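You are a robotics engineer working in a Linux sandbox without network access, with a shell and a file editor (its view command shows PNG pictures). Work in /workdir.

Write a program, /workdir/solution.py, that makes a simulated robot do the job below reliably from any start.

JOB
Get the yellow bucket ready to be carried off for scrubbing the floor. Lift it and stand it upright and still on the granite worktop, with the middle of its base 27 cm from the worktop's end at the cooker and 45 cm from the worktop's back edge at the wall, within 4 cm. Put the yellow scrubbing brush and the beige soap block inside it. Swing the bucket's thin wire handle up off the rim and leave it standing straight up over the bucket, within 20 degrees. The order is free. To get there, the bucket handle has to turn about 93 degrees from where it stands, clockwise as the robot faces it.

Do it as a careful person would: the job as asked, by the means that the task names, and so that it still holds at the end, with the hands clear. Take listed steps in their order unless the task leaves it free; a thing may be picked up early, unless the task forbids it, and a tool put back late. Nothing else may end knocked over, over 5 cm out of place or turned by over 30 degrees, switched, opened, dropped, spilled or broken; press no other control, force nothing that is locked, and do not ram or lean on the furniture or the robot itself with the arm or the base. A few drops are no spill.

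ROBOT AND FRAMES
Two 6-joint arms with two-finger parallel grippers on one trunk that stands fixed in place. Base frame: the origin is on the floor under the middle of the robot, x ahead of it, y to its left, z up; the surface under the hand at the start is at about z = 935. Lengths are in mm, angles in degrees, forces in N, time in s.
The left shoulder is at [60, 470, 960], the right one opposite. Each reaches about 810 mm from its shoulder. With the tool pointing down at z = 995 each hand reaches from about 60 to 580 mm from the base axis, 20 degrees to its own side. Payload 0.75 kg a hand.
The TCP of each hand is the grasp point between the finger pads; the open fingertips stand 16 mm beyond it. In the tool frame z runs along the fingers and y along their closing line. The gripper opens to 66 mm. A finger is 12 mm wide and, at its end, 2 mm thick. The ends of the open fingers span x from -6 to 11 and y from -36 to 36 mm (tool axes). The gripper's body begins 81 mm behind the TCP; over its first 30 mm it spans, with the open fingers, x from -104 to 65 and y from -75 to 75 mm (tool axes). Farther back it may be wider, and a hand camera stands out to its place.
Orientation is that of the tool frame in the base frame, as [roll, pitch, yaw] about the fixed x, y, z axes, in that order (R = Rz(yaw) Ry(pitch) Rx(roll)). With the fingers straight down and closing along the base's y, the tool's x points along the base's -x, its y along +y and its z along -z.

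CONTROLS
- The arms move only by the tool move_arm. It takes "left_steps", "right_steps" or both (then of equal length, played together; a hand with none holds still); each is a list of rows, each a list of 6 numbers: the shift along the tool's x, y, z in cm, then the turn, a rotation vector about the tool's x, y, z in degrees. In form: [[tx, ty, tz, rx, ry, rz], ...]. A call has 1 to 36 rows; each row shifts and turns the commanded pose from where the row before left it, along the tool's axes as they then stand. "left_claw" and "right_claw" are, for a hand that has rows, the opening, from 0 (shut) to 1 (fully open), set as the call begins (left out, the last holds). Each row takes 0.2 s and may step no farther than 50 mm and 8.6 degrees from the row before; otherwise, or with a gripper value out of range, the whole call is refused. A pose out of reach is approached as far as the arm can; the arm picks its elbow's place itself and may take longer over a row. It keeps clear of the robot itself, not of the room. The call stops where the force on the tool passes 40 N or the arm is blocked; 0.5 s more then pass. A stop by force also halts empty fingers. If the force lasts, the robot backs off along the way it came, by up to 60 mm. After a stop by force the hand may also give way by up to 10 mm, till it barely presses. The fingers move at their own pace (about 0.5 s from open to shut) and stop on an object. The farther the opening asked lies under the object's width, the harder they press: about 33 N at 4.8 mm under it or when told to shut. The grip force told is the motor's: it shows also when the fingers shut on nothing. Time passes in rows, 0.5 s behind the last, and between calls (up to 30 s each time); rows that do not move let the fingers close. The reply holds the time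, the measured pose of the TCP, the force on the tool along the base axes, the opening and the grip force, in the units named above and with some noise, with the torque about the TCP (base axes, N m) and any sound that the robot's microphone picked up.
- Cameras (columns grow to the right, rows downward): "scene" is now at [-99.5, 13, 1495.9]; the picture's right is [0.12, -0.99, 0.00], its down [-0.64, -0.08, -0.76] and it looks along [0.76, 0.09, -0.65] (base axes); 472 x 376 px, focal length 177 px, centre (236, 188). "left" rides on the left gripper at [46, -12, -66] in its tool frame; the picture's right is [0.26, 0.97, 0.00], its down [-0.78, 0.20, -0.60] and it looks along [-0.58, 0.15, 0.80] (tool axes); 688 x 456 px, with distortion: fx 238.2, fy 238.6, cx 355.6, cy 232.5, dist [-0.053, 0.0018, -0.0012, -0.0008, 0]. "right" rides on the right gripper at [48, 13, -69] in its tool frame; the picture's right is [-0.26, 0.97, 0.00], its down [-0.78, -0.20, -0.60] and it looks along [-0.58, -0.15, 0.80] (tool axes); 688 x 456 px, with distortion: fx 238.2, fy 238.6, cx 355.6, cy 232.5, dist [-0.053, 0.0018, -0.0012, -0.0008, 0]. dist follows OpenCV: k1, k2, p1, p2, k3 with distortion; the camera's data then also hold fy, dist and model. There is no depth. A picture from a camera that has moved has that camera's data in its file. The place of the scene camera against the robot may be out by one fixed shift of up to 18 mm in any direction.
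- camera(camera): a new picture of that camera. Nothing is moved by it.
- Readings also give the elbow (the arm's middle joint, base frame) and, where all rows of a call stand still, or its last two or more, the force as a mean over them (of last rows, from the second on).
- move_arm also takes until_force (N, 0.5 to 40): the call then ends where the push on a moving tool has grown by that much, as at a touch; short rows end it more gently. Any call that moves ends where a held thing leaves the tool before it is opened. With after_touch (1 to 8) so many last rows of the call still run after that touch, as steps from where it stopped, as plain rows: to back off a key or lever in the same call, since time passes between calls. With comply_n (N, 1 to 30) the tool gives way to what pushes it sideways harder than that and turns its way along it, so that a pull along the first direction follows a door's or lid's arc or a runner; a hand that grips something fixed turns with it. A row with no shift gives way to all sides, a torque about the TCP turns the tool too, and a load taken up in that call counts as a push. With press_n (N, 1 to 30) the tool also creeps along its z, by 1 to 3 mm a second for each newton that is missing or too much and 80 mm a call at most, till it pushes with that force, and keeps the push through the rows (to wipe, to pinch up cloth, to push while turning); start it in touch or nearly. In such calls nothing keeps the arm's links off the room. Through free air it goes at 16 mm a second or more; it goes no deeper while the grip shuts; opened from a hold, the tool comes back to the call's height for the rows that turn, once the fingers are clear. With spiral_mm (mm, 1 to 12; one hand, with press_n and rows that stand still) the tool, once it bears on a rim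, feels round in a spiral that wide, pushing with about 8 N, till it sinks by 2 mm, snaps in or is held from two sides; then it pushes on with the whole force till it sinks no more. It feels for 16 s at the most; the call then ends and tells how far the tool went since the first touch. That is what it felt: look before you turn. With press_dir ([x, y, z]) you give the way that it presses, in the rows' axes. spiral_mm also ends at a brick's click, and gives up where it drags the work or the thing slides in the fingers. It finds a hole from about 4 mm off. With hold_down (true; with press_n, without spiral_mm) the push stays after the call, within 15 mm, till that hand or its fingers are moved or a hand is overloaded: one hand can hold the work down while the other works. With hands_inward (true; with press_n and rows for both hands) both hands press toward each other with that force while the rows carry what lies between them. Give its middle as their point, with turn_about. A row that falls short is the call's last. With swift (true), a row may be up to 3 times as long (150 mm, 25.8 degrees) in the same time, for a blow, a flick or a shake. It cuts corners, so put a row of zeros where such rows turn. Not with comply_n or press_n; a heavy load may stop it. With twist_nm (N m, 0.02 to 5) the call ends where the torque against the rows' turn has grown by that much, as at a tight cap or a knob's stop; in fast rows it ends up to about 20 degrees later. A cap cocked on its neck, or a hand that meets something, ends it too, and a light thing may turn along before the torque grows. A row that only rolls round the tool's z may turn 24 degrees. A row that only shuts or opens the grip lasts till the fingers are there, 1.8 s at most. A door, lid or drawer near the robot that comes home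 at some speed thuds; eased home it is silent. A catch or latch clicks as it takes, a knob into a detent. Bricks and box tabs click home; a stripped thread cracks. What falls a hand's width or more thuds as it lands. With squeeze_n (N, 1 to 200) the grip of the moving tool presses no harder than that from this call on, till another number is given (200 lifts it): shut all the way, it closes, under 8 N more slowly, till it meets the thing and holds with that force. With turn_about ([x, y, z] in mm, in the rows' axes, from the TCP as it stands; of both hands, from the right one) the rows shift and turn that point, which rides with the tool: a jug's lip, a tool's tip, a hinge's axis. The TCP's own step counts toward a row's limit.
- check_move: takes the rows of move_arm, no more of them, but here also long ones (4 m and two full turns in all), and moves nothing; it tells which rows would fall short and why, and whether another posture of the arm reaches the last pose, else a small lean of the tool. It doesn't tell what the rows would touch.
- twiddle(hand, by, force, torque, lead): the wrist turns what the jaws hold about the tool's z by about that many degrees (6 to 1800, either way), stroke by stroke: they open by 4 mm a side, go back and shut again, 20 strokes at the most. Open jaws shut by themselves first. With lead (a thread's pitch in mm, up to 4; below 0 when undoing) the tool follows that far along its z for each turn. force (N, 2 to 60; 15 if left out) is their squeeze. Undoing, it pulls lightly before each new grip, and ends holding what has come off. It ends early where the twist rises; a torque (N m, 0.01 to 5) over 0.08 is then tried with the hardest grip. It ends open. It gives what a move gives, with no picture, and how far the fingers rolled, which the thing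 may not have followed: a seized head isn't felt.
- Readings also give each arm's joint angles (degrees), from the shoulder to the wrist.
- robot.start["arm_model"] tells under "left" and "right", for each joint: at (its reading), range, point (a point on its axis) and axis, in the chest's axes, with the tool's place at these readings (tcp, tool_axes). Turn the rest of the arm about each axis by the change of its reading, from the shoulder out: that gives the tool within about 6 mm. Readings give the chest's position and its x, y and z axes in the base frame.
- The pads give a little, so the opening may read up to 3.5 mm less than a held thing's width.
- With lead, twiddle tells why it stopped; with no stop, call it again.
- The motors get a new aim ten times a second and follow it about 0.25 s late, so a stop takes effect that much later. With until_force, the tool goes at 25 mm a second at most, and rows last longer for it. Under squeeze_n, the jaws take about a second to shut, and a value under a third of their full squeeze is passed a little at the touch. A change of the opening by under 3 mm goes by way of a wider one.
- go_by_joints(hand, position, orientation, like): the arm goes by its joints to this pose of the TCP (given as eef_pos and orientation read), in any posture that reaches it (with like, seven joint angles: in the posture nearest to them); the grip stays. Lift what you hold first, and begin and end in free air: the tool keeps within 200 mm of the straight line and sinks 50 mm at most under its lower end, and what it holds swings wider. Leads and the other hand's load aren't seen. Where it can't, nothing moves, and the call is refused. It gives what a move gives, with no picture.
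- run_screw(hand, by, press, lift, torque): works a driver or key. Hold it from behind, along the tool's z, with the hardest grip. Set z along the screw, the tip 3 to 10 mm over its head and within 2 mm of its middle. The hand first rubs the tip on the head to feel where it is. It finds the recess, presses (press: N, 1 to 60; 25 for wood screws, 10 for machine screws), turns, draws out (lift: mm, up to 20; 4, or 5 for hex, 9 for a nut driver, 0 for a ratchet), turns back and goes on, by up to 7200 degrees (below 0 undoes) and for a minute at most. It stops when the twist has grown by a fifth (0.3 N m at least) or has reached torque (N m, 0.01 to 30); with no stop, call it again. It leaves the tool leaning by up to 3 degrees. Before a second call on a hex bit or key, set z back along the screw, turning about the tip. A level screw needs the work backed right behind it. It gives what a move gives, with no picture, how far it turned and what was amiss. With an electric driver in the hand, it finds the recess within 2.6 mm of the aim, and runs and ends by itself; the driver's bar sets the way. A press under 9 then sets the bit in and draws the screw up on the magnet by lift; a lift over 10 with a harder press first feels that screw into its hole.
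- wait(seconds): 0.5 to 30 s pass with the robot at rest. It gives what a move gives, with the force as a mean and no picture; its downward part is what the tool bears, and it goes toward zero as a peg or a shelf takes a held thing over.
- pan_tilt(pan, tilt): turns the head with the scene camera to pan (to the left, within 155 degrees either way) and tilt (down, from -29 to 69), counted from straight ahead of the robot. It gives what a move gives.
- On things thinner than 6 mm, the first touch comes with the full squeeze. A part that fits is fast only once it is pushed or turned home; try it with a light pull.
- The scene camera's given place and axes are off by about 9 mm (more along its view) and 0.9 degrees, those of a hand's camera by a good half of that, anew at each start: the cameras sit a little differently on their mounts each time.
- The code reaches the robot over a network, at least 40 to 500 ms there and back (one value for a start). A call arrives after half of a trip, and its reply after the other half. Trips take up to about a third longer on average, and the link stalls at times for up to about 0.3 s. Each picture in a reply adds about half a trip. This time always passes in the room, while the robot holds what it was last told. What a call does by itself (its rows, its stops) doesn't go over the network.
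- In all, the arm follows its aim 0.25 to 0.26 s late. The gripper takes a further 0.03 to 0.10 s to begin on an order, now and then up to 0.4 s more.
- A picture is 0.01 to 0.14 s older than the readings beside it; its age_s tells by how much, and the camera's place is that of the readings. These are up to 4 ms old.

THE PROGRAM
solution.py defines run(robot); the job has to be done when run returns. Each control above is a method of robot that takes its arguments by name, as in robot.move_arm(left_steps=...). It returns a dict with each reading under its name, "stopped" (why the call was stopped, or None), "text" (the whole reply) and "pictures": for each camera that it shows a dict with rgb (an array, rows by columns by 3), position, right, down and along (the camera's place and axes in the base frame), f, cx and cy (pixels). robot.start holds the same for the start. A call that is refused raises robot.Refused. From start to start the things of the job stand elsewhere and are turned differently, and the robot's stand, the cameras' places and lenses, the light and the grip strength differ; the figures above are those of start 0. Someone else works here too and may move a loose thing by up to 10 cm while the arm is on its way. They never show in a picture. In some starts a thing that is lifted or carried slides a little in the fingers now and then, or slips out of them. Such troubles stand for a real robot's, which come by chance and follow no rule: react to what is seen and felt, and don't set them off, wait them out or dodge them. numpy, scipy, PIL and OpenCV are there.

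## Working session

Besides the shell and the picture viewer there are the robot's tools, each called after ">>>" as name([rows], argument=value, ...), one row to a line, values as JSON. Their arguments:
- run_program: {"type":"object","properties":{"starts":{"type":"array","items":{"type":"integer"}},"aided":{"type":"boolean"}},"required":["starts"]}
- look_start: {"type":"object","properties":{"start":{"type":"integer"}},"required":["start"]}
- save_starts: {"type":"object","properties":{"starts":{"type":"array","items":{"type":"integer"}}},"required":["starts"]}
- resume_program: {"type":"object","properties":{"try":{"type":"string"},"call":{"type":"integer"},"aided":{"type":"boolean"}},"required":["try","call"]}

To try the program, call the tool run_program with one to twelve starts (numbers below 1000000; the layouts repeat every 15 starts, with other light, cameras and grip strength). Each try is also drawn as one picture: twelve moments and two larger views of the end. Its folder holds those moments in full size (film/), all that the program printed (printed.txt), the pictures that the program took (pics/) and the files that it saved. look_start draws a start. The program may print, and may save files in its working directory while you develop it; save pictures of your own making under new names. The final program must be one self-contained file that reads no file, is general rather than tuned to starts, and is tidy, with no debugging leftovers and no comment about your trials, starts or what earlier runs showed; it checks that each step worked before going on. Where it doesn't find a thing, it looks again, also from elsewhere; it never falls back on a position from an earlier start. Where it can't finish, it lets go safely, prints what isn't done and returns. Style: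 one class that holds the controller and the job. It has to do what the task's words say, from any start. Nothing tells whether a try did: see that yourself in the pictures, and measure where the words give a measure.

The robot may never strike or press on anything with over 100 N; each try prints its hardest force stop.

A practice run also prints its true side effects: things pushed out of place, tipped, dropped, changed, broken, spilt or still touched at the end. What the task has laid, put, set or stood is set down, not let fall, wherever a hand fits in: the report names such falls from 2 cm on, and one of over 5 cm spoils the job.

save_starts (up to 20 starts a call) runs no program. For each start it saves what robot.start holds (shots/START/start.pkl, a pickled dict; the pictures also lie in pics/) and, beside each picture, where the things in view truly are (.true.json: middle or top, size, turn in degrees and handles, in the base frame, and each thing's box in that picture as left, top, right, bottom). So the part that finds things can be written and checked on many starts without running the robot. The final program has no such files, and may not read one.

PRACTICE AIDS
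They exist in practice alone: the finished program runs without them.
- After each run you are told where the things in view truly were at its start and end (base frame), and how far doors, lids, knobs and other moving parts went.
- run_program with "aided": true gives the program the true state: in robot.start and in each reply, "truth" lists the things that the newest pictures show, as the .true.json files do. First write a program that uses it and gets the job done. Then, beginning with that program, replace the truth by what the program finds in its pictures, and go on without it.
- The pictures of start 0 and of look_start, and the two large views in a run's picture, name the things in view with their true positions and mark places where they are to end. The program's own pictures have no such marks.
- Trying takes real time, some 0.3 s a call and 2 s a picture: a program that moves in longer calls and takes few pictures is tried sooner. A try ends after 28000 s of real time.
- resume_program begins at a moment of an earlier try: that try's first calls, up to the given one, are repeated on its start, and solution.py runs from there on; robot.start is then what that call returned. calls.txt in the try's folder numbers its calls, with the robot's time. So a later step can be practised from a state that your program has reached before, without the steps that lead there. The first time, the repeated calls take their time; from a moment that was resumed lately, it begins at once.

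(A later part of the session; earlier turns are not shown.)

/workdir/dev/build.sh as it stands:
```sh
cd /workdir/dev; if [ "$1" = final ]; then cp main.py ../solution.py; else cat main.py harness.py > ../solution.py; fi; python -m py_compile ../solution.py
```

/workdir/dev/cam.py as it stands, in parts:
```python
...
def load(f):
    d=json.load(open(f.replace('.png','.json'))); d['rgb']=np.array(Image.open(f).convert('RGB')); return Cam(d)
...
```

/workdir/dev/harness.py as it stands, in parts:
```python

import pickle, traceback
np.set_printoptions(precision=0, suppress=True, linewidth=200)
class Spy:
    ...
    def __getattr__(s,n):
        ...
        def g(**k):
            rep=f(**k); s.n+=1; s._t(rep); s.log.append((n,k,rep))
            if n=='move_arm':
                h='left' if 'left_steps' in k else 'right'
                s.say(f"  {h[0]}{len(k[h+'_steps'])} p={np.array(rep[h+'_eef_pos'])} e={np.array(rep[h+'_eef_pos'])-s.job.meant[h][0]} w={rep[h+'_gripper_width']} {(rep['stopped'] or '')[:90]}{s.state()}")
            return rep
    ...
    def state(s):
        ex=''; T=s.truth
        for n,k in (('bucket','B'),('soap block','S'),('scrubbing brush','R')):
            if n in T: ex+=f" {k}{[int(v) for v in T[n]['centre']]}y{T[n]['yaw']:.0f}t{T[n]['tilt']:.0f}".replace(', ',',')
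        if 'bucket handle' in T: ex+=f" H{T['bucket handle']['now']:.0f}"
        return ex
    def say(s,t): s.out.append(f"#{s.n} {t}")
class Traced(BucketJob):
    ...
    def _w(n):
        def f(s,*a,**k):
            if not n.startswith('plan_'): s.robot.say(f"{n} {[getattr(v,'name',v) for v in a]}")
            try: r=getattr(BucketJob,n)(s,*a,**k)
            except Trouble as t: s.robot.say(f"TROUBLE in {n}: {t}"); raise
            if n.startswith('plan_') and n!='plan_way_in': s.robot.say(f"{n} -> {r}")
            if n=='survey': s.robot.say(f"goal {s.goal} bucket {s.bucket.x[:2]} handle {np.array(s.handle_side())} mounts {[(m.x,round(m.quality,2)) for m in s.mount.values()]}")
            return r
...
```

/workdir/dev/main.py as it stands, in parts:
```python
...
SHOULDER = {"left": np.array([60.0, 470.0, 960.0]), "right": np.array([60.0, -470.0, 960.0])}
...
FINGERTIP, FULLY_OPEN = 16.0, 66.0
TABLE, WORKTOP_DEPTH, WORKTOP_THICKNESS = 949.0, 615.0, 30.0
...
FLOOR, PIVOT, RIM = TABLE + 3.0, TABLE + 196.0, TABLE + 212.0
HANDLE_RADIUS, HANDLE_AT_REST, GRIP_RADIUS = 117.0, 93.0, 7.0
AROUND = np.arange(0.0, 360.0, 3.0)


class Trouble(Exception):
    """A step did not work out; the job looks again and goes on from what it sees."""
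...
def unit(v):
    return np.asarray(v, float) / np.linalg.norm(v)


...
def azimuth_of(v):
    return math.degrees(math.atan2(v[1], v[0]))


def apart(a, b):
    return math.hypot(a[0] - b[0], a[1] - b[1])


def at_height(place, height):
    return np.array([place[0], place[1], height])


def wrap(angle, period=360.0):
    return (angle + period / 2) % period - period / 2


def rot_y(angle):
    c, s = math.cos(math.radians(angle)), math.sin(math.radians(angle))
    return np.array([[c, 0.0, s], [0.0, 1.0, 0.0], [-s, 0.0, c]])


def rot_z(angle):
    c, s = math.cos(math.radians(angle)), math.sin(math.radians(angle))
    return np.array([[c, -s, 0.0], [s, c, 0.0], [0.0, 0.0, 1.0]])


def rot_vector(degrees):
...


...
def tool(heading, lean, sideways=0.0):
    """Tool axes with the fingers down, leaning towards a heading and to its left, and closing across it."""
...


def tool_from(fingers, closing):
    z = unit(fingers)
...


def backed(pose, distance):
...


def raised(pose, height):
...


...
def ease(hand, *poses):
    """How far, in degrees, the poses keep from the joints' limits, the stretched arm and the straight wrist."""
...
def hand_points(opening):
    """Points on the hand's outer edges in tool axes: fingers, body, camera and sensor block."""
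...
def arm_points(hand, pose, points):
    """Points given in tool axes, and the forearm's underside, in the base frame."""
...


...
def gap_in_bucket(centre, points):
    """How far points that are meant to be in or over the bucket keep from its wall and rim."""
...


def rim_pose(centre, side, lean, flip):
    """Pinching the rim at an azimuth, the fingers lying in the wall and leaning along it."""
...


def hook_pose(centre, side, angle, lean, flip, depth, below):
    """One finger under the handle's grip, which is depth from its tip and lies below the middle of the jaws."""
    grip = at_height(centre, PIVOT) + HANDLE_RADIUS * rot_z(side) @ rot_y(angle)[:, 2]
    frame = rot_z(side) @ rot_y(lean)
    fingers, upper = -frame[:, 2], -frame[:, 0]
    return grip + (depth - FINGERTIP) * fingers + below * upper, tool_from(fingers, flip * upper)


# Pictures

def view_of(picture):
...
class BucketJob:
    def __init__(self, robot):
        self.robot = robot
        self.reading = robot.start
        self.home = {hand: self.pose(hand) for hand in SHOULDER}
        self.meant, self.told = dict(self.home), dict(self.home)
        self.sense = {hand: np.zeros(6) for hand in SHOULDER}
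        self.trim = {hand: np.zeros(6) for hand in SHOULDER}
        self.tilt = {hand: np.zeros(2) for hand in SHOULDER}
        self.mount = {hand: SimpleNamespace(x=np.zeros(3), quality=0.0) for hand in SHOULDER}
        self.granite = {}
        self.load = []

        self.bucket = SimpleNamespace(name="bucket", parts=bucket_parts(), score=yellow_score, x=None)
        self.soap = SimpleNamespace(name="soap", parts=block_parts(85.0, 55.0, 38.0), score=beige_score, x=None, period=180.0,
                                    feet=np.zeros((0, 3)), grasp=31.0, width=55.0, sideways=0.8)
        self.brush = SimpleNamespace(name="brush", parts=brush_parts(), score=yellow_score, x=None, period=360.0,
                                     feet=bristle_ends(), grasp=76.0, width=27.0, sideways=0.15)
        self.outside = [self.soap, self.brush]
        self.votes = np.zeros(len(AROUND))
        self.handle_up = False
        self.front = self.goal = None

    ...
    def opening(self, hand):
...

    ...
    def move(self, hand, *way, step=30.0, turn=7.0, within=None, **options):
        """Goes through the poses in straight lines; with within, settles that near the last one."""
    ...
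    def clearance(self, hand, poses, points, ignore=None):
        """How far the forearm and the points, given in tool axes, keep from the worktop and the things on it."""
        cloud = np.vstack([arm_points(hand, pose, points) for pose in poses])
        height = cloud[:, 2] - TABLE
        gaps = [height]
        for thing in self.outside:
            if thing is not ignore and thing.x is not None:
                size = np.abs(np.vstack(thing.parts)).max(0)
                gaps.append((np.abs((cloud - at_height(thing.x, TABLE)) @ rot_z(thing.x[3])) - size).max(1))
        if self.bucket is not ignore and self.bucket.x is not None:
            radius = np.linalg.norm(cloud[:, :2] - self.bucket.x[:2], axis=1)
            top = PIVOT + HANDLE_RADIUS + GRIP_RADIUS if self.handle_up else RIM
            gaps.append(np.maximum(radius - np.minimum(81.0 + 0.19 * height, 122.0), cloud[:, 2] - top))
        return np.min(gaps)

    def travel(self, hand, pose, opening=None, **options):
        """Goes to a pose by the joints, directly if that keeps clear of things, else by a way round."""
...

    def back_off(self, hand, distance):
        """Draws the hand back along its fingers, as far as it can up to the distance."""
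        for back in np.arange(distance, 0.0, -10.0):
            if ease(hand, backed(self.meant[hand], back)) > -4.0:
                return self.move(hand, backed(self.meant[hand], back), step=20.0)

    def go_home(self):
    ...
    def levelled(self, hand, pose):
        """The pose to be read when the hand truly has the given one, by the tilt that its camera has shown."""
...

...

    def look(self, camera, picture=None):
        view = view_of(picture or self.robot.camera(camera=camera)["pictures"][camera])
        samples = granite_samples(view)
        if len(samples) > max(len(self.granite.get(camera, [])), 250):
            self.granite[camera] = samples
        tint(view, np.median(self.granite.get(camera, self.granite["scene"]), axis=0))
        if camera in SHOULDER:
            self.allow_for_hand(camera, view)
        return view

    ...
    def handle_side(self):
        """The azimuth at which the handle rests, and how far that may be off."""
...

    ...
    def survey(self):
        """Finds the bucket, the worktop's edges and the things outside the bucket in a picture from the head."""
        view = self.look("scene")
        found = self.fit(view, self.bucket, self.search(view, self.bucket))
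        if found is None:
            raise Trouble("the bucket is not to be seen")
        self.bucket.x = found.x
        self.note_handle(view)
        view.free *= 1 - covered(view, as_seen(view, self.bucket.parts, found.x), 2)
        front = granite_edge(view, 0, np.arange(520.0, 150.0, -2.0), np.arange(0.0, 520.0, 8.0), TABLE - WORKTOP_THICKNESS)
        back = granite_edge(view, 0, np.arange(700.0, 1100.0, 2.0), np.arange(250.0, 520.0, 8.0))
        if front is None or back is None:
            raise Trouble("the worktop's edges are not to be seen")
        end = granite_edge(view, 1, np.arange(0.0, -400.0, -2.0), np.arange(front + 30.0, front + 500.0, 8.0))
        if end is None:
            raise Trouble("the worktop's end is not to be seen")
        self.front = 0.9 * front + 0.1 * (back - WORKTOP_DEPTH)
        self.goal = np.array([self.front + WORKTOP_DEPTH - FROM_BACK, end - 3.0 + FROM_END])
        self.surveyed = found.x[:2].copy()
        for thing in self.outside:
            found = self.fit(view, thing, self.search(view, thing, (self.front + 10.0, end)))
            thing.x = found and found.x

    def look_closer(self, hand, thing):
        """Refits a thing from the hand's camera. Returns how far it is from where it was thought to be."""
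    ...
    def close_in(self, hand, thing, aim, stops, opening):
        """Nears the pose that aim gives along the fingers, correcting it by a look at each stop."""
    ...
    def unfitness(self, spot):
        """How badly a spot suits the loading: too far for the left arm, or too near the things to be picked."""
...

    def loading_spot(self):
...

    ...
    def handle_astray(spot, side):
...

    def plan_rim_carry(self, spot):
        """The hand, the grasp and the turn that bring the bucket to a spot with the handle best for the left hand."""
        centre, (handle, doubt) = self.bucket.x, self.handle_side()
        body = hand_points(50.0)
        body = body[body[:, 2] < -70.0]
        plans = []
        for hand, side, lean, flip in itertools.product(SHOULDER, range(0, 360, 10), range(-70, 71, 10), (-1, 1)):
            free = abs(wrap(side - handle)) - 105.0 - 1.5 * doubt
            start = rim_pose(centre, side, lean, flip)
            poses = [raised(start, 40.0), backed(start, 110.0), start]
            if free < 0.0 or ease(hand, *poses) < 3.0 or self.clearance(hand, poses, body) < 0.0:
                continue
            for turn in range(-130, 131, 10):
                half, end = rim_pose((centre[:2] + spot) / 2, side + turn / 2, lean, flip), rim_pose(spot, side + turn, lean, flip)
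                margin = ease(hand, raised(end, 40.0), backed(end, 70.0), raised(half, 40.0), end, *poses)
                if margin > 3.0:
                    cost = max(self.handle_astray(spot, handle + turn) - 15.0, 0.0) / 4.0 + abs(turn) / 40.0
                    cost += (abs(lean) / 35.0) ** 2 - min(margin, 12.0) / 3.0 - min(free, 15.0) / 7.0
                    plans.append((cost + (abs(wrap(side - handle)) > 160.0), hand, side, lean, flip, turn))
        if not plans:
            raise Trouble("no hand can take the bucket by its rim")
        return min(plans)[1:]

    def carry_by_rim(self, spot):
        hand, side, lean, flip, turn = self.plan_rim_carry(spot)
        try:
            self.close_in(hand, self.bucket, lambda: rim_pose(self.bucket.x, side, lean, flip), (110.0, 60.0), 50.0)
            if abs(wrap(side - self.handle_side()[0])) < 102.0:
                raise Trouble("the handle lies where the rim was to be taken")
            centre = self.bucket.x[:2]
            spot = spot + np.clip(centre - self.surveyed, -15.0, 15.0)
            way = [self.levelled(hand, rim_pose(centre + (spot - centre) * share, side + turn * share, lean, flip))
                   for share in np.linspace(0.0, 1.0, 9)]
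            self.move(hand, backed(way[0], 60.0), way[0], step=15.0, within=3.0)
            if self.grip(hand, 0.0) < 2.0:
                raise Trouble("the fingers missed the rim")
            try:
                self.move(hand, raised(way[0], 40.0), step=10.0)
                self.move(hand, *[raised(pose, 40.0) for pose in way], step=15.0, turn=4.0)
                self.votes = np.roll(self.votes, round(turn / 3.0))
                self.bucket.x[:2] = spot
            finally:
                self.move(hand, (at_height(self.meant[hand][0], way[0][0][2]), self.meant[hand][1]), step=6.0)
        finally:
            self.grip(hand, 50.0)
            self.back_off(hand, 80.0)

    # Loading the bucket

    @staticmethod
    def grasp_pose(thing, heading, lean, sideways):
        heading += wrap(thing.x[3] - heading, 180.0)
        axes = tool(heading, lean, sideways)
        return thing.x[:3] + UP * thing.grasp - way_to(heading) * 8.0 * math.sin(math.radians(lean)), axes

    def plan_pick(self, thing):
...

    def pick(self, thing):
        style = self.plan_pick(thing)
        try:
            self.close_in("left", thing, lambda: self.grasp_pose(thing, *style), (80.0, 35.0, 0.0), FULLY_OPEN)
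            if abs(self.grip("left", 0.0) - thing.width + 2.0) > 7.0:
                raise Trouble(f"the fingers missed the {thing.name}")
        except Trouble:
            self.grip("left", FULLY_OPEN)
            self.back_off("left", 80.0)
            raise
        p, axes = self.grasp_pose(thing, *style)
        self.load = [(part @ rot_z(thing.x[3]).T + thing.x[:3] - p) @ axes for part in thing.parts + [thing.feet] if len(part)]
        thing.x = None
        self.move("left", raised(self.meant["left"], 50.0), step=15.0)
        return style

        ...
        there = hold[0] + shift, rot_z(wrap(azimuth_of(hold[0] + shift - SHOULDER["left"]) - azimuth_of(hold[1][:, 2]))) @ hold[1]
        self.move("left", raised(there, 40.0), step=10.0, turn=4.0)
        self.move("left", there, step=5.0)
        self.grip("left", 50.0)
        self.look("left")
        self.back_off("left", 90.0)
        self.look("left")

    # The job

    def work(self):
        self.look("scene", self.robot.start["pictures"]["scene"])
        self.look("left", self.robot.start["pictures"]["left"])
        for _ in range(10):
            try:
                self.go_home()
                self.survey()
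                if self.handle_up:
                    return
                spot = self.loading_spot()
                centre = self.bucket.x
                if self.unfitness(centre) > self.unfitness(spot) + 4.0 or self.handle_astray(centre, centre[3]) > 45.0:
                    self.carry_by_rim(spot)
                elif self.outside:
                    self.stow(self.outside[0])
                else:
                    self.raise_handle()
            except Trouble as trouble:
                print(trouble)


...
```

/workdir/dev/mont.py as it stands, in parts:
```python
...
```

```bash
cd /workdir/dev && cp main.py main_v1.py && python - <<'EOF'
s=open('main.py').read()
a=s.index('def hook_pose'); b=s.index('# Pictures')
s=s[:a]+'''def handle_pose(centre, side, angle, lean, skew, flip, depth, below):
    """The jaws round the handle's grip, which lies depth from their tips and below their middle."""
    grip = at_height(centre, PIVOT) + HANDLE_RADIUS * rot_z(side) @ rot_y(angle)[:, 2]
    frame = rot_z(side) @ rot_y(lean) @ rot_vector([skew, 0.0, 0.0])
    fingers, upper = -frame[:, 2], -frame[:, 0]
    return grip + (depth - FINGERTIP) * fingers + below * upper, tool_from(fingers, flip * upper)


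'''+s[b:]
a=s.index('    def plan_rim_carry'); b=s.index('    # Loading the bucket')
s=s[:a]+'''    def plan_rim_carry(self, spot):
        """The hand, its grasp, and the place and turn that bring the bucket nearest to how it is to stand."""
        centre, (handle, doubt) = self.bucket.x[:2], self.handle_side()
        body = hand_points(50.0)
        body = body[body[:, 2] < -70.0]
        plans = []
        for hand, side, lean, flip in itertools.product(SHOULDER, range(0, 360, 10), (-50, -40, -25, 0, 25, 40, 50), (-1, 1)):
            off = abs(wrap(side - handle))
            start = rim_pose(centre, side, lean, flip)
            poses = [raised(start, LIFT), backed(start, 90.0), start]
            if off < 30.0 + doubt or ease(hand, *poses) < 2.0 or self.clearance(hand, poses, body) < 0.0:
                continue
            awkward = (abs(lean) / 35.0) ** 2 + 3.0 * (off < 105.0 + doubt) + 2.0 * (abs(off - 90.0) < 15.0) + (off > 160.0)
            for share, turn in itertools.product((1.0, 0.8, 0.6), range(-120, 121, 10)):
                place = centre + (spot - centre) * share
                half, end = rim_pose((centre + place) / 2, side + turn / 2, lean, flip), rim_pose(place, side + turn, lean, flip)
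                margin = ease(hand, raised(end, LIFT), backed(end, 60.0), raised(half, LIFT), end, *poses)
                if margin > 2.0:
                    astray = self.handle_astray(place, handle + turn)
                    cost = awkward + abs(turn) / 40.0 + max(astray - 30.0, 0.0) / 6.0 + apart(place, spot) / 8.0
                    plans.append((cost - min(margin, 10.0) / 3.0, hand, side, lean, flip, turn, tuple(place)))
        if not plans:
            raise Trouble("no hand can take the bucket by its rim")
        return min(plans)[1:]

    def carry_by_rim(self, spot):
        hand, side, lean, flip, turn, place = self.plan_rim_carry(spot)
        try:
            self.close_in(hand, self.bucket, lambda: rim_pose(self.bucket.x, side, lean, flip), (90.0, 50.0), 56.0)
            if abs(wrap(side - self.handle_side()[0])) < 25.0:
                raise Trouble("the handle's grip lies where the rim was to be taken")
            centre = self.bucket.x[:2].copy()
            place = place + np.clip(centre - self.surveyed, -10.0, 10.0)
            way = [self.levelled(hand, rim_pose(centre + (place - centre) * share, side + turn * share, lean, flip))
                   for share in np.linspace(0.0, 1.0, 9)]
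            self.move(hand, backed(way[0], 50.0), way[0], step=12.0, within=3.0)
            if self.grip(hand, 0.0) < 2.0:
                raise Trouble("the fingers missed the rim")
            self.carry(hand, way)
            self.votes = np.roll(self.votes, round(turn / 3.0))
        finally:
            self.grip(hand, 56.0)
            self.back_off(hand, 70.0, 20.0)

    def carry(self, hand, way):
        """Lifts the bucket a little, takes it over the poses of the way and sets it down, also if that is cut short."""
        try:
            self.move(hand, raised(way[0], LIFT), step=10.0)
            self.move(hand, *[raised(pose, LIFT) for pose in way], step=15.0, turn=4.0)
        finally:
            if self.opening(hand) > 2.0:
                self.move(hand, (at_height(self.meant[hand][0], way[0][0][2]), self.meant[hand][1]), step=6.0)

'''+s[b:]
s=s.replace('''    def back_off(self, hand, distance):
        """Draws the hand back along its fingers, as far as it can up to the distance."""
        for back in np.arange(distance, 0.0, -10.0):
            if ease(hand, backed(self.meant[hand], back)) > -4.0:
                return self.move(hand, backed(self.meant[hand], back), step=20.0)
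''','''    def back_off(self, hand, distance, rise=0.0):
        """Rises and draws the hand back along its fingers, as far as it can up to the distance."""
        for share in np.arange(1.0, 0.0, -0.1):
            risen = raised(self.meant[hand], rise * share)
            if ease(hand, risen, backed(risen, distance * share)) > -4.0:
                return self.move(hand, risen, backed(risen, distance * share), step=15.0)
''')
s=s.replace('AROUND = np.arange(0.0, 360.0, 3.0)\n','AROUND = np.arange(0.0, 360.0, 3.0)\nLIFT = 45.0\n')
a=s.index('    def pick(self'); b=s.index('    # The job')
s=s[:a]+'''    def look_over(self, spot):
        """Points the left hand's fingers, and so its camera, at a spot on the worktop from a little way off."""
        heading = azimuth_of(spot[:2] - SHOULDER["left"][:2])
        poses = [backed((at_height(spot, TABLE + 40.0), tool(heading, lean)), back) for back in (150.0, 190.0, 230.0) for lean in range(15, 70, 5)]
        fit = [pose for pose in poses if ease("left", pose) > 5.0 and self.clearance("left", [pose], hand_points(FULLY_OPEN)) > 25.0]
        if not fit:
            raise Trouble("the left hand cannot look there")
        self.travel("left", fit[0], FULLY_OPEN)

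    def pick(self, thing):
        """Takes hold of a thing. Returns the hand's lean forwards and sideways."""
        self.look_over(thing.x)
        self.look_closer("left", thing)
        style = self.plan_pick(thing)
        try:
            self.close_in("left", thing, lambda: self.grasp_pose(thing, *style), (80.0, 35.0, 0.0), FULLY_OPEN)
            if abs(self.grip("left", 0.0) - thing.width + 2.0) > 7.0:
                raise Trouble(f"the fingers missed the {thing.name}")
        except Trouble:
            self.grip("left", FULLY_OPEN)
            self.back_off("left", 80.0)
            raise
        p, axes = self.grasp_pose(thing, *style)
        self.load = [(part @ rot_z(thing.x[3]).T + thing.x[:3] - p) @ axes for part in thing.parts + [thing.feet] if len(part)]
        self.held = thing
        return style[1:]

    def plan_way_in(self, thing, lean, sideways):
        """Poses from over the rim down to where the held thing rests on the floor or on what is there already."""
        centre = self.bucket.x
        ahead = azimuth_of(centre[:2] - SHOULDER["left"][:2])
        held, points = np.vstack(self.load), hand_points(min(thing.width + 15.0, FULLY_OPEN))

        def best_pose(height, tip_below, rolls):
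            options = []
            for tip, roll in itertools.product(range(tip_below - 20, tip_below + 21, 5), rolls):
                axes = tool(ahead, lean + tip, sideways * roll)
                turned = held @ axes.T
                middle = np.r_[(turned.min(0) + turned.max(0))[:2] / 2, turned[:, 2].min()]
                for forward, left in itertools.product(range(-24, 25, 4), (-8, 0, 8)):
                    pose = at_height(centre, height) - middle + rot_z(ahead) @ [forward, left, 0.0], axes
                    margin = ease("left", pose)
                    if margin > 2.0:
                        room = gap_in_bucket(centre, arm_points("left", pose, points)), gap_in_bucket(centre, turned + pose[0])
                        cost = abs(tip - tip_below) * 0.3 + (1.0 - roll) * abs(sideways) * 0.1 + math.hypot(forward, left) * 0.03
                        options.append((cost - min(room[0], 16.0) - min(room[1], 14.0) * 1.5 - min(margin, 8.0), tip, roll, pose))
            if not options:
                raise Trouble("the hand cannot reach into the bucket")
            return min(options, key=lambda option: option[0])[1:]

        way, tip, rolls = [], 0, (1.0, 0.5, 0.0)
        for height in np.linspace(FLOOR + (4.0 if thing is self.soap else 36.0), RIM + 25.0, 7):
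            tip, roll, pose = best_pose(height, tip, rolls)
            way, rolls = [pose] + way, (roll,)
        return way

    def lower_in(self, thing, style):
        top = self.plan_way_in(thing, *style)[0]
        self.travel("left", (top[0] - 50.0 * unit(at_height(top[0] - SHOULDER["left"], 0.0)), top[1]))
        self.look_closer("left", self.bucket)
        way = [self.levelled("left", pose) for pose in self.plan_way_in(thing, *style)]
        try:
            self.move("left", *way[:2], step=15.0, turn=4.0, within=4.0)
            self.move("left", *way[2:], step=10.0, turn=4.0)
            self.let_go(thing.width + 15.0)
            self.outside.remove(thing)
            self.look("left")
        finally:
            self.move("left", *[pose for pose in way[:0:-1] if pose[0][2] > self.meant["left"][0][2]], way[0], step=20.0, turn=5.0)
            self.look("left")

    def let_go(self, opening):
        self.grip("left", opening)
        self.load, self.held = [], None

    def stow(self, thing):
        """Puts a thing in the bucket, or back where it lay if that is cut short."""
        style = self.pick(thing)
        place = self.meant["left"]
        try:
            self.move("left", raised(place, 50.0), step=12.0)
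            self.lower_in(thing, style)
        finally:
            if self.held and self.opening("left") > 3.0:
                self.travel("left", raised(place, 50.0))
                self.move("left", place, step=8.0)
                self.let_go(FULLY_OPEN)
                self.back_off("left", 80.0)
            self.load, self.held = [], None

    # The handle

    def swing(self, skew, flip):
        """The poses in which the lower finger gets under the handle's grip and lifts it till it stands."""
        centre, side, on_pad = self.bucket.x, self.bucket.x[3], FULLY_OPEN / 2 - GRIP_RADIUS
        under = handle_pose(centre, side, HANDLE_AT_REST, 50.0, skew, flip, 0.0, on_pad - 13.0)
        return [under] + [handle_pose(centre, side, angle, 50.0 + max(70.0 - angle, 0.0) * 0.3, skew, flip,
                                      11.0 + min(HANDLE_AT_REST - angle, 40.0) / 8.0, on_pad)
                          for angle in np.linspace(HANDLE_AT_REST, 0.0, 13)]

    def plan_swing(self):
        plans = []
        for skew, flip in itertools.product(range(-35, 36, 5), (-1, 1)):
            way = self.swing(skew, flip)
            plans.append((abs(skew) / 5.0 - min(ease("left", backed(way[0], 80.0), *way), 12.0), skew, flip))
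        return min(plans)[1:]

    def raise_handle(self):
        skew, flip = self.plan_swing()
        self.close_in("left", self.bucket, lambda: self.swing(skew, flip)[0], (80.0, 40.0), FULLY_OPEN)
        way = [self.levelled("left", pose) for pose in self.swing(skew, flip)]
        self.move("left", backed(way[0], 40.0), way[0], step=10.0, within=2.0)
        self.look("left")
        self.move("left", *way[1:6], step=5.0)
        self.look("left")
        self.move("left", raised(way[5], -15.0), step=5.0)
        self.robot.wait(seconds=2)
        self.move("left", *way[5:], step=7.0, within=3.0)
        self.look("left")
        self.handle_up = True
        hold = self.levelled("left", handle_pose(self.bucket.x, self.bucket.x[3], 0.0, 80.0, skew, flip, 18.0, 0.0))
        self.move("left", hold, step=6.0, within=2.0)
        self.look("left")
        self.grip("left", 0.0)
        shift = np.r_[self.goal - self.surveyed, 0.0]
        there = hold[0] + shift, rot_z(wrap(azimuth_of(hold[0] + shift - SHOULDER["left"]) - azimuth_of(hold[1][:, 2]))) @ hold[1]
        self.carry("left", [hold, there])
        self.grip("left", 50.0)
        self.look("left")
        self.back_off("left", 90.0)
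        self.look("left")

'''+s[b:]
s=s.replace('''        self.load = []

        self.bucket =''','''        self.load, self.held = [], None

        self.bucket =''')
s=s.replace("if thing is not ignore and thing.x is not None:","if thing is not ignore and thing is not self.held and thing.x is not None:")
s=s.replace("self.handle_astray(centre, centre[3]) > 45.0","self.handle_astray(centre, centre[3]) > 65.0")
s=s.replace('''        self.look("scene", self.robot.start["pictures"]["scene"])
        self.look("left", self.robot.start["pictures"]["left"])
''','''        self.look("scene")
        self.look("left")
''')
s=s.replace('''    def look(self, camera, picture=None):
        view = view_of(picture or self.robot''','''    def look(self, camera):
        view = view_of(self.robot''')
open('main.py','w').write(s)
h=open('harness.py').read()
h=h.replace("""s.say(f"  {h[0]}{len(k[h+'_steps'])} p={np.array(rep[h+'_eef_pos'])} e=""","""s.say(f"{h[0]}{len(k[h+'_steps'])} {np.array(rep[h+'_eef_pos'])} e=""")
h=h.replace("""[:90]}{s.state()}")""","""[:70]}{s.changes()}")""")
h=h.replace("    def say(s,t)","""    def changes(s):
        now=s.state().split(); old=getattr(s,'old',[]); s.old=now; return ' '.join(w for w in now if w not in old)
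    def say(s,t)""")
h=h.replace("""s.out.append(f"#{s.n} {t}")""","""s.out.append(re.sub(r'\\.(?=[ \\]])|np.float64|array','',re.sub(r' +',' ',f"#{s.n} {t}")).replace('[ ','['))""").replace("import pickle, traceback","import pickle, traceback, re")
h=h.replace("""s.robot.say(f"{n} -> {r}")""","""s.robot.say(f"{n} -> "+re.sub(r'(\\.\\d)\\d+',r'\\1',str(r)))""")
open('harness.py','w').write(h)
EOF
cat > p2.py <<'EOF'
exec(open('main.py').read())
import pickle,time,json
np.set_printoptions(precision=0, suppress=True, linewidth=200)
class Fake:
    def __init__(s,i): s.start=pickle.load(open(f'../shots/{i}/start.pkl','rb'))
    def camera(s,camera): return s.start
for i in range(15):
    j=BucketJob(Fake(i)); j.look('scene'); j.survey(); spot=j.loading_spot()
    out=f"{i} H {np.array(j.handle_side())} d {apart(spot,SHOULDER['left']):.0f}"
    for k in range(4):
        pl=j.plan_rim_carry(spot); H=j.handle_side()[0]
        j.votes=-(wrap(AROUND-H-pl[4])/6)**2; j.bucket.x[:2]=pl[5]; j.bucket.x[3]=H+pl[4]; a=j.handle_astray(j.bucket.x,j.handle_side()[0]); out+=f" | {pl[:5]} off {abs(wrap(pl[1]-H)):.0f} rest {apart(spot,pl[5]):.0f} a {a:.0f}"
        if a<65 and j.unfitness(j.bucket.x)<j.unfitness(spot)+4: break
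    sw=j.plan_swing(); w=j.swing(*sw)
    print(out,'swing',sw,f"{ease('left',*w):.0f}")
EOF
time python p2.py
```

```text
0 H [89.  8.] d 506 | ('right', 240, 50, -1, 40) off 151 rest 51 a 4 swing (0, -1) 26
1 H [-179.    5.] d 522 | ('right', 300, 50, -1, -30) off 119 rest 0 a 24 swing (0, -1) 19Traceback (most recent call last):
  File "/workdir/dev/p2.py", line 11, in <module>
    pl=j.plan_rim_carry(spot); H=j.handle_side()[0]
  File "<string>", line 728, in plan_rim_carry
Trouble: no hand can take the bucket by its rim

real	0m4.204s
user	0m3.451s
sys	0m0.661s
```

```bash
cd /workdir/dev && python - <<'EOF'
s=open('main.py').read()
s=s.replace('''        plans = []
        for hand, side, lean, flip in itertools.product(SHOULDER, range(0, 360, 10), (-50, -40, -25, 0, 25, 40, 50), (-1, 1)):''','''        places = [spot] + [np.array([self.front + 100.0, y]) for y in np.arange(spot[1], self.goal[1] - 140.0, -30.0)[:5]]
        plans = []
        for hand, side, lean, flip in itertools.product(SHOULDER, range(0, 360, 10), (-56, -50, -40, -25, 0, 25, 40, 50, 56), (-1, 1)):''')
s=s.replace('''            for share, turn in itertools.product((1.0, 0.8, 0.6), range(-120, 121, 10)):
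                place = centre + (spot - centre) * share
''','''            for place, turn in itertools.product(places, range(-120, 121, 10)):
''')
s=s.replace("awkward = (abs(lean) / 35.0) ** 2 +","awkward = (lean / 40.0) ** 4 +")
s=s.replace("cost = awkward + abs(turn) / 40.0 + max(astray - 30.0, 0.0) / 6.0 + apart(place, spot) / 8.0","cost = awkward + abs(turn) / 40.0 + max(astray - 30.0, 0.0) / 6.0 + apart(place, spot) / 8.0\n                    cost += 6.0 * (not self.is_staged(place, handle + turn, spot))")
s=s.replace('''    def plan_rim_carry(''','''    def is_staged(self, centre, side, spot):
        return self.unfitness(centre) < self.unfitness(spot) + 2.0 and self.handle_astray(centre, side) < 65.0

    def plan_rim_carry(''')
s=s.replace('''                centre = self.bucket.x
                if self.unfitness(centre) > self.unfitness(spot) + 4.0 or self.handle_astray(centre, centre[3]) > 65.0:''','''                if not self.is_staged(self.bucket.x, self.bucket.x[3], spot):''')
open('main.py','w').write(s)
EOF
sed -i 's/if a<65 and j.unfitness(j.bucket.x)<j.unfitness(spot)+4: break/if j.is_staged(j.bucket.x,j.bucket.x[3],spot): break/' p2.py; time python p2.py
```

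```text
0 H [89.  8.] d 506 | ('right', 240, 56, -1, 40) off 151 rest 30 a 5 swing (0, -1) 26
1 H [-179.    5.] d 522 | ('right', 300, 50, -1, -30) off 119 rest 0 a 24 swing (0, -1) 19
2 H [-161.    8.] d 493 | ('left', 80, -56, 1, -40) off 119 rest 0 a 23 swing (0, -1) 20
3 H [-17.  28.] d 537 | ('right', 110, -56, 1, 90) off 127 rest 0 a 60 swing (-15, -1) 18
4 H [-11.  27.] d 536 | ('right', 120, -56, 1, 80) off 131 rest 0 a 65 swing (-20, -1) 19
5 H [-84.   9.] d 537 | ('left', 100, -56, 1, -80) off 176 rest 0 a 65 swing (20, 1) 19
6 H [-13.  26.] d 491 | ('right', 120, -56, 1, 90) off 133 rest 0 a 54 swing (0, -1) 23
7 H [-5. 30.] d 494 | ('left', 140, 50, -1, 110) off 144 rest 0 a 26 swing (0, -1) 41
8 H [-7. 28.] d 521 | ('left', 170, 56, -1, 80) off 177 rest 0 a 60 swing (-10, -1) 16
9 H [-101.    7.] d 539 | ('left', 70, -56, 1, -50) off 171 rest 0 a 73 | ('left', 90, -40, 1, -40) off 119 rest 0 a 33 swing (0, 1) 28
10 H [114.  31.] d 517 | ('right', 270, 40, -1, 10) off 156 rest 0 a 4 swing (0, -1) 25
11 H [-178.    6.] d 529 | ('right', 300, 40, -1, -30) off 118 rest 0 a 26 swing (0, -1) 17
12 H [-84.  11.] d 492 | ('left', 70, -56, 1, -60) off 154 rest 0 a 86 | ('left', 100, -25, 1, -50) off 116 rest 0 a 36 swing (0, 1) 40
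13 H [98.  7.] d 491 | ('right', 300, 56, -1, 10) off 158 rest 0 a 24 swing (0, -1) 39
14 H [-11.  30.] d 516 | ('left', 170, 56, -1, 80) off 179 rest 0 a 65 swing (-15, -1) 20
real	0m35.513s
user	0m32.746s
sys	0m2.983s
```

```bash
cd /workdir/dev && bash build.sh
```

```text
(no output)
```

>>> run_program(starts=[0], aided=true)

```text
start 0: the program ran to its end; ended at 13 s after 6 calls; force stops 0; side effects: none; picture: runs/009_start0/film.png
truly, at the start (base frame, mm): bucket middle [470.0, -140.0, 1055.0], turned 180.0 degrees; far worktop top [510.0, 170.0, 949.0], turned -90.0 degrees; scrubbing brush middle [575.0, 287.0, 991.0], turned 91.0 degrees; soap block middle [439.0, 344.0, 968.0], turned -25.0 degrees; bucket handle middle [470.0, -34.0, 1139.0], turned to 93.0 degrees (shut 93.0, open -93.0); front left burner knob middle [318.0, -473.0, 832.0], turned to 0.0 degrees (shut 0.0, open 180.0); back left burner knob middle [318.0, -545.0, 832.0], turned to 0.0 degrees (shut 0.0, open 180.0); oven dial middle [318.0, -340.0, 832.0], turned to 0.0 degrees (shut 0.0, open 240.0); middle burner knob middle [318.0, -618.0, 832.0], turned to 0.0 degrees (shut 0.0, open 180.0); cooker glass lid middle [542.0, -675.0, 940.0], turned to -0.0 degrees (shut 0.0, open 90.0); oven light button middle [323.0, -750.0, 850.0], slid to -0.0 (shut 0.0, open 3.0)
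truly, at the end (base frame, mm): bucket middle [470.0, -140.0, 1055.0], turned 180.0 degrees; far worktop top [510.0, 170.0, 949.0], turned -90.0 degrees; scrubbing brush middle [575.0, 287.0, 991.0], turned 91.0 degrees; soap block middle [439.0, 344.0, 968.0], turned -25.0 degrees; bucket handle middle [470.0, -34.0, 1139.0], turned to 93.0 degrees (shut 93.0, open -93.0)
truly, parts that move: bucket handle turns from 93 (shut) to -93 (open) degrees: 93 at the start, 93 to 93 on the way, 93 at the end; front left burner knob turns from 0 (shut) to 180 (open) degrees: 0 at the start, 0 to 0 on the way, 0 at the end; back left burner knob turns from 0 (shut) to 180 (open) degrees: 0 at the start, 0 to 0 on the way, 0 at the end; oven dial turns from 0 (shut) to 240 (open) degrees: 0 at the start, 0 to 0 on the way, 0 at the end; middle burner knob turns from 0 (shut) to 180 (open) degrees: 0 at the start, 0 to 0 on the way, 0 at the end; cooker glass lid turns from 0 (shut) to 90 (open) degrees: -0 at the start, -0 to -0 on the way, -0 at the end; oven light button slides from 0 (shut) to 3 (open) mm: -0 at the start, -0 to -0 on the way, -0 at the end
  ~~~~~~~~~^^
  File "solution.py", line 966, in changes
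    now=s.state().split(); old=getattr(s,'old',[]); s.old=now; return ' '.join(w for w in now if w not in old)
                                                                      ~~~~~~~~^^^^^^^^^^^^^^^^^^^^^^^^^^^^^^^^
  File "solution.py", line 966, in <genexpr>
    now=s.state().split(); old=getattr(s,'old',[]); s.old=now; return ' '.join(w for w in now if w not in old)
                                                                                                 ^^^^^^^^^^^^
TypeError: argument of type 'function' is not iterable

 B[470,-140,1055]y180t0 S[439,344,968]y-25t0 R[575,287,991]y91t0 H93
```

```bash
cd /workdir/dev && sed -i "s/old=getattr(s,'old',\[\]); s.old=now/old=s.__dict__.get('old',[]); s.old=now/" harness.py && bash build.sh
```

```text
(no output)
```

>>> run_program(starts=[0], aided=true)

```text
start 0: the program ran to its end; ended at 286 s after 176 calls; force stops 0; side effects: none; picture: runs/010_start0/film.png
truly, at the start (base frame, mm): bucket middle [470.0, -140.0, 1055.0], turned 180.0 degrees; far worktop top [510.0, 170.0, 949.0], turned -90.0 degrees; scrubbing brush middle [575.0, 287.0, 991.0], turned 91.0 degrees; soap block middle [439.0, 344.0, 968.0], turned -25.0 degrees; bucket handle middle [470.0, -34.0, 1139.0], turned to 93.0 degrees (shut 93.0, open -93.0); front left burner knob middle [318.0, -473.0, 832.0], turned to 0.0 degrees (shut 0.0, open 180.0); back left burner knob middle [318.0, -545.0, 832.0], turned to 0.0 degrees (shut 0.0, open 180.0); oven dial middle [318.0, -340.0, 832.0], turned to 0.0 degrees (shut 0.0, open 240.0); middle burner knob middle [318.0, -618.0, 832.0], turned to 0.0 degrees (shut 0.0, open 180.0); cooker glass lid middle [542.0, -675.0, 940.0], turned to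 -0.0 degrees (shut 0.0, open 90.0); oven light button middle [323.0, -750.0, 850.0], slid to -0.0 (shut 0.0, open 3.0)
truly, at the end (base frame, mm): bucket middle [430.0, 102.0, 1055.0], turned -150.0 degrees; far worktop top [510.0, 170.0, 949.0], turned -90.0 degrees; scrubbing brush middle [575.0, 287.0, 991.0], turned 91.0 degrees; soap block middle [429.0, 355.0, 968.0], turned -26.0 degrees; bucket handle middle [378.0, 194.0, 1139.0], turned to 93.0 degrees (shut 93.0, open -93.0); front left burner knob middle [318.0, -473.0, 832.0], turned to 0.0 degrees (shut 0.0, open 180.0); back left burner knob middle [318.0, -545.0, 832.0], turned to 0.0 degrees (shut 0.0, open 180.0); oven dial middle [318.0, -340.0, 832.0], turned to 0.0 degrees (shut 0.0, open 240.0); middle burner knob middle [318.0, -618.0, 832.0], turned to 0.0 degrees (shut 0.0, open 180.0); cooker glass lid middle [542.0, -675.0, 940.0], turned to -0.0 degrees (shut 0.0, open 90.0); oven light button middle [323.0, -750.0, 850.0], slid to -0.0 (shut 0.0, open 3.0); coffee cup middle [742.0, 636.0, 1196.0], turned 71.0 degrees
truly, parts that move: bucket handle turns from 93 (shut) to -93 (open) degrees: 93 at the start, 91 to 93 on the way, 93 at the end; front left burner knob turns from 0 (shut) to 180 (open) degrees: 0 at the start, 0 to 0 on the way, 0 at the end; back left burner knob turns from 0 (shut) to 180 (open) degrees: 0 at the start, 0 to 0 on the way, 0 at the end; oven dial turns from 0 (shut) to 240 (open) degrees: 0 at the start, 0 to 0 on the way, 0 at the end; middle burner knob turns from 0 (shut) to 180 (open) degrees: 0 at the start, 0 to 0 on the way, 0 at the end; cooker glass lid turns from 0 (shut) to 90 (open) degrees: -0 at the start, -0 to -0 on the way, -0 at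 the end; oven light button slides from 0 (shut) to 3 (open) mm: -0 at the start, -0 to -0 on the way, -0 at the end
stopped in row 5 (left hand): the held thing left the tool; the commanded pose is now the measured one
the bucket is not where it was
the bucket is not where it was
the bucket is not where it was
the bucket is not where it was
the bucket is not where it was
the bucket is not where it was
the bucket is not where it was
 B[430,102,1055]y-150t0 S[429,355,968]y-26t0 R[575,287,991]y91t0 H93
```

```bash
cd /workdir/runs/010_start0 && cut -c1-170 trace.txt | head -78; ls pics | grep left.png | head -14 | tr '\n' ' '
```

```text
#2 survey []
#3 fit bucket scene q0.91 err=[-9 7 -1] yaw 153 tilt [-0 -0]
#3 fit soap scene q0.95 err=[-6 -10 -0] yaw 2 tilt [0 -0]
#3 fit brush scene q0.64 err=[-19 -11 -0] yaw -3 tilt [0 -0]
#3 goal [487 57] bucket [461 -133] handle [88 8] mounts [(([7., -2., -13]), (0.65)), (([0., 0., 0]), 0.0)]
#3 carry_by_rim [([422., 117])]
#3 plan_rim_carry -> ('right', 240, 56, -1, 40, ((421.9), (87.0)))
#4 r32 [349 -193 1198] e=[-1 2 -2] w=56.1 B[470,-140,1055]y180t0 S[439,344,968]y-25t0 R[575,287,991]y91t0 H93
#5 fit bucket hand q0.94 err=[-16 9 -1] yaw -2 tilt [-0 -1]
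#6 r4 [372 -206 1177] e=[-2 2 -2] w=56.1 
#7 r2 [374 -207 1182] e=[0 1 3] w=56.1 
#8 r2 [374 -208 1179] e=[0 -0 -1] w=56.1 
#9 fit bucket hand q0.87 err=[-14 8 -3] yaw -3 tilt [-1 -1]
#10 r6 [411 -228 1152] e=[-0 -1 1] w=56.1 
#11 r4 [412 -228 1150] e=[0 -1 -0] w=8.0 B[471,-137,1056]y-179t0
#12 r5 [412 -227 1195] e=[0 -0 -1] w=6.3 B[464,-163,1078]y180t14
#13 r17 [444 -13 1193] e=[1 0 -3] w=5.5 B[451,72,1081]y-145t14
#14 r8 [444 -19 1167] e=[1 -5 16] w=5.7 B[450,82,1067]y-146t9
#15 r4 [444 -19 1167] e=[0 -6 16] w=55.6 B[470,75,1055]y-148t0
#16 r7 [390 -29 1207] e=[2 -0 -4] w=55.6 
#17 r28 [303 -468 1159] e=[3 2 0] w=55.6 
#17 survey []
#18 fit bucket scene q0.89 err=[-8 2 -1] yaw 5 tilt [0 -0]
#18 fit soap scene q0.96 err=[-6 -10 -0] yaw 5 tilt [0 -0]
#18 fit brush scene q0.58 err=[-21 -16 0] yaw -2 tilt [-0 0]
#18 goal [487 59] bucket [462 77] handle [122 7] mounts [(([7., -2., -13]), (0.65)), (([4., -3., -1]), (0.62))]
#18 carry_by_rim [([422., 109])]
#18 plan_rim_carry -> ('left', 180, 25, -1, 0, ((421.9), (109.0)))
#19 l14 [349 110 1227] e=[1 -1 -1] w=56.1 
#20 fit bucket hand q0.75 err=[-4 -3 -1] yaw 2 tilt [-1 3]
#21 l4 [355 86 1192] e=[0 -1 -0] w=56.1 
#22 fit bucket hand q0.71 err=[-2 -4 -1] yaw -3 tilt [-1 3]
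#22 fit bucket hand q0.71 err=[-2 -4 -1] yaw -3 tilt [-1 3]
#23 l6 [364 66 1146] e=[0 -0 -1] w=56.1 
#24 l4 [364 66 1145] e=[-0 -1 -2] w=14.1 B[474,76,1055]y-148t0
#25 l5 [364 66 1188] e=[-1 -0 -4] w=13.2 B[460,73,1085]y-150t8
#26 l9 [326 98 1187] e=[1 -1 -5] w=13.2 B[421,104,1082]y-150t9
#27 l8 [323 98 1148] e=[-2 -0 1] w=13.4 B[431,103,1057]y-150t1 H91
#28 l4 [322 98 1146] e=[-3 -0 -2] w=55.4 B[430,102,1055]y-150t0 H93
#29 l7 [315 126 1230] e=[1 -1 0] w=55.4 
#30 l15 [301 468 1162] e=[0 -2 3] w=55.4 
#30 survey []
#31 fit bucket scene q0.92 err=[-7 0 -1] yaw -1 tilt [0 -0]
#31 fit soap scene q0.96 err=[-6 -10 -0] yaw 5 tilt [0 -0]
#31 fit brush scene q0.68 err=[17 -12 -0] yaw -131 tilt [0 -0]
#31 goal [487 59] bucket [423 102] handle [120 4] mounts [(([7., -2., -13]), (0.65)), (([4., -3., -1]), (0.62))]
#31 stow ['soap']
#32 l6 [398 347 1135] e=[2 -0 1] w=65.5 
#33 fit soap hand q0.97 err=[5 3 -2] yaw -3 tilt [-0 1]
#33 plan_pick -> ((331.8), 15, 0)
#34 l4 [423 358 1056] e=[1 -0 1] w=65.5 
#35 fit soap hand q0.96 err=[4 -1 -2] yaw -3 tilt [-2 0]
#36 l5 [433 346 1014] e=[-1 -0 2] w=65.5 
#37 l2 [435 347 1011] e=[1 1 -1] w=65.5 
#38 fit soap hand q0.95 err=[3 -2 -1] yaw -4 tilt [-3 1]
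#39 l4 [441 343 979] e=[0 0 0] w=65.5 
#40 fit soap hand q0.83 err=[4 -1 -2] yaw -3 tilt [-2 1]
#41 l4 [441 343 978] e=[0 0 -1] w=51.9 S[439,345,968]y-25t0
#42 l5 [442 343 1028] e=[1 0 -0] w=0.0 stopped in row 5 (left hand): the held thing left the tool; the comman
#42 TROUBLE in stow: stopped in row 5 (left hand): the held thing left the tool; the commanded pose is now the measured one
#43 l7 [301 468 1159] e=[1 -2 1] w=0.0 
#43 survey []
#44 fit bucket scene q0.92 err=[-7 0 -1] yaw -2 tilt [0 -0]
#44 fit soap scene q0.95 err=[-6 -10 -0] yaw 4 tilt [0 -0]
#44 fit brush scene q0.67 err=[-29 -27 -0] yaw 168 tilt [-0 -0]
#44 goal [487 59] bucket [423 102] handle [120 3] mounts [(([7., -2., -13]), (0.65)), (([4., -3., -1]), (0.62))]
#44 stow ['soap']
#45 l6 [397 350 1137] e=[0 2 3] w=65.9 
#46 fit soap hand q0.97 err=[9 2 -2] yaw -3 tilt [-1 -0]
#46 plan_pick -> ((332.1), 15, 0)
#47 l3 [429 357 1060] e=[0 1 4] w=65.9 
#48 fit soap hand q0.97 err=[5 -2 -3] yaw -3 tilt [-2 -0]
#49 l5 [434 347 1014] e=[-0 1 3] w=65.9 
#50 l2 [435 347 1010] e=[1 0 -1] w=65.9 
#51 fit soap hand q0.96 err=[4 -2 -2] yaw -3 tilt [-3 1]
#52 l4 [441 345 979] e=[-0 1 1] w=65.9 
#53 fit soap hand q0.81 err=[4 -2 -2] yaw -3 tilt [-2 1]
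#54 l4 [441 345 978] e=[0 1 -0] w=51.9 S[440,345,968]y-25t0
000_left.png 002_left.png 026_left.png 028_left.png 042_left.png 044_left.png 048_left.png 050_left.png 057_left.png 059_left.png 063_left.png 065_left.png 071_left.png 081_left.png 
```

```bash
cd /workdir/runs/010_start0 && cut -c1-170 trace.txt | sed -n 79,92p; grep -c "left the tool" trace.txt; cd ../../dev; python mont.py 2 0.9 ../runs/010_start0/pics/{028_left,065_left,071_left,081_left}.png
```

```text
#55 l5 [440 344 1025] e=[-1 -0 -2] w=51.9 S[439,344,1015]y-25t0
#56 l22 [372 154 1227] e=[-1 1 1] w=51.9 S[371,154,1208]y-43t15
#57 fit bucket none
#57 fit bucket none
#58 l22 [442 345 1029] e=[1 1 2] w=51.9 S[438,347,1011]y-25t0
#59 l7 [442 346 986] e=[1 2 8] w=51.9 S[437,348,968]y-25t0
#60 l4 [441 345 979] e=[0 1 1] w=65.9 
#61 l7 [421 352 1058] e=[-0 1 2] w=65.9 
#61 TROUBLE in stow: the bucket is not where it was
#62 l7 [303 470 1159] e=[3 -0 1] w=65.9 
#62 survey []
#63 fit bucket scene q0.92 err=[-7 0 -1] yaw -2 tilt [0 -0]
#63 fit soap scene q0.95 err=[-6 -10 -0] yaw 2 tilt [0 -0]
#63 fit brush scene q0.66 err=[18 -12 -0] yaw -131 tilt [0 -0]
2
```

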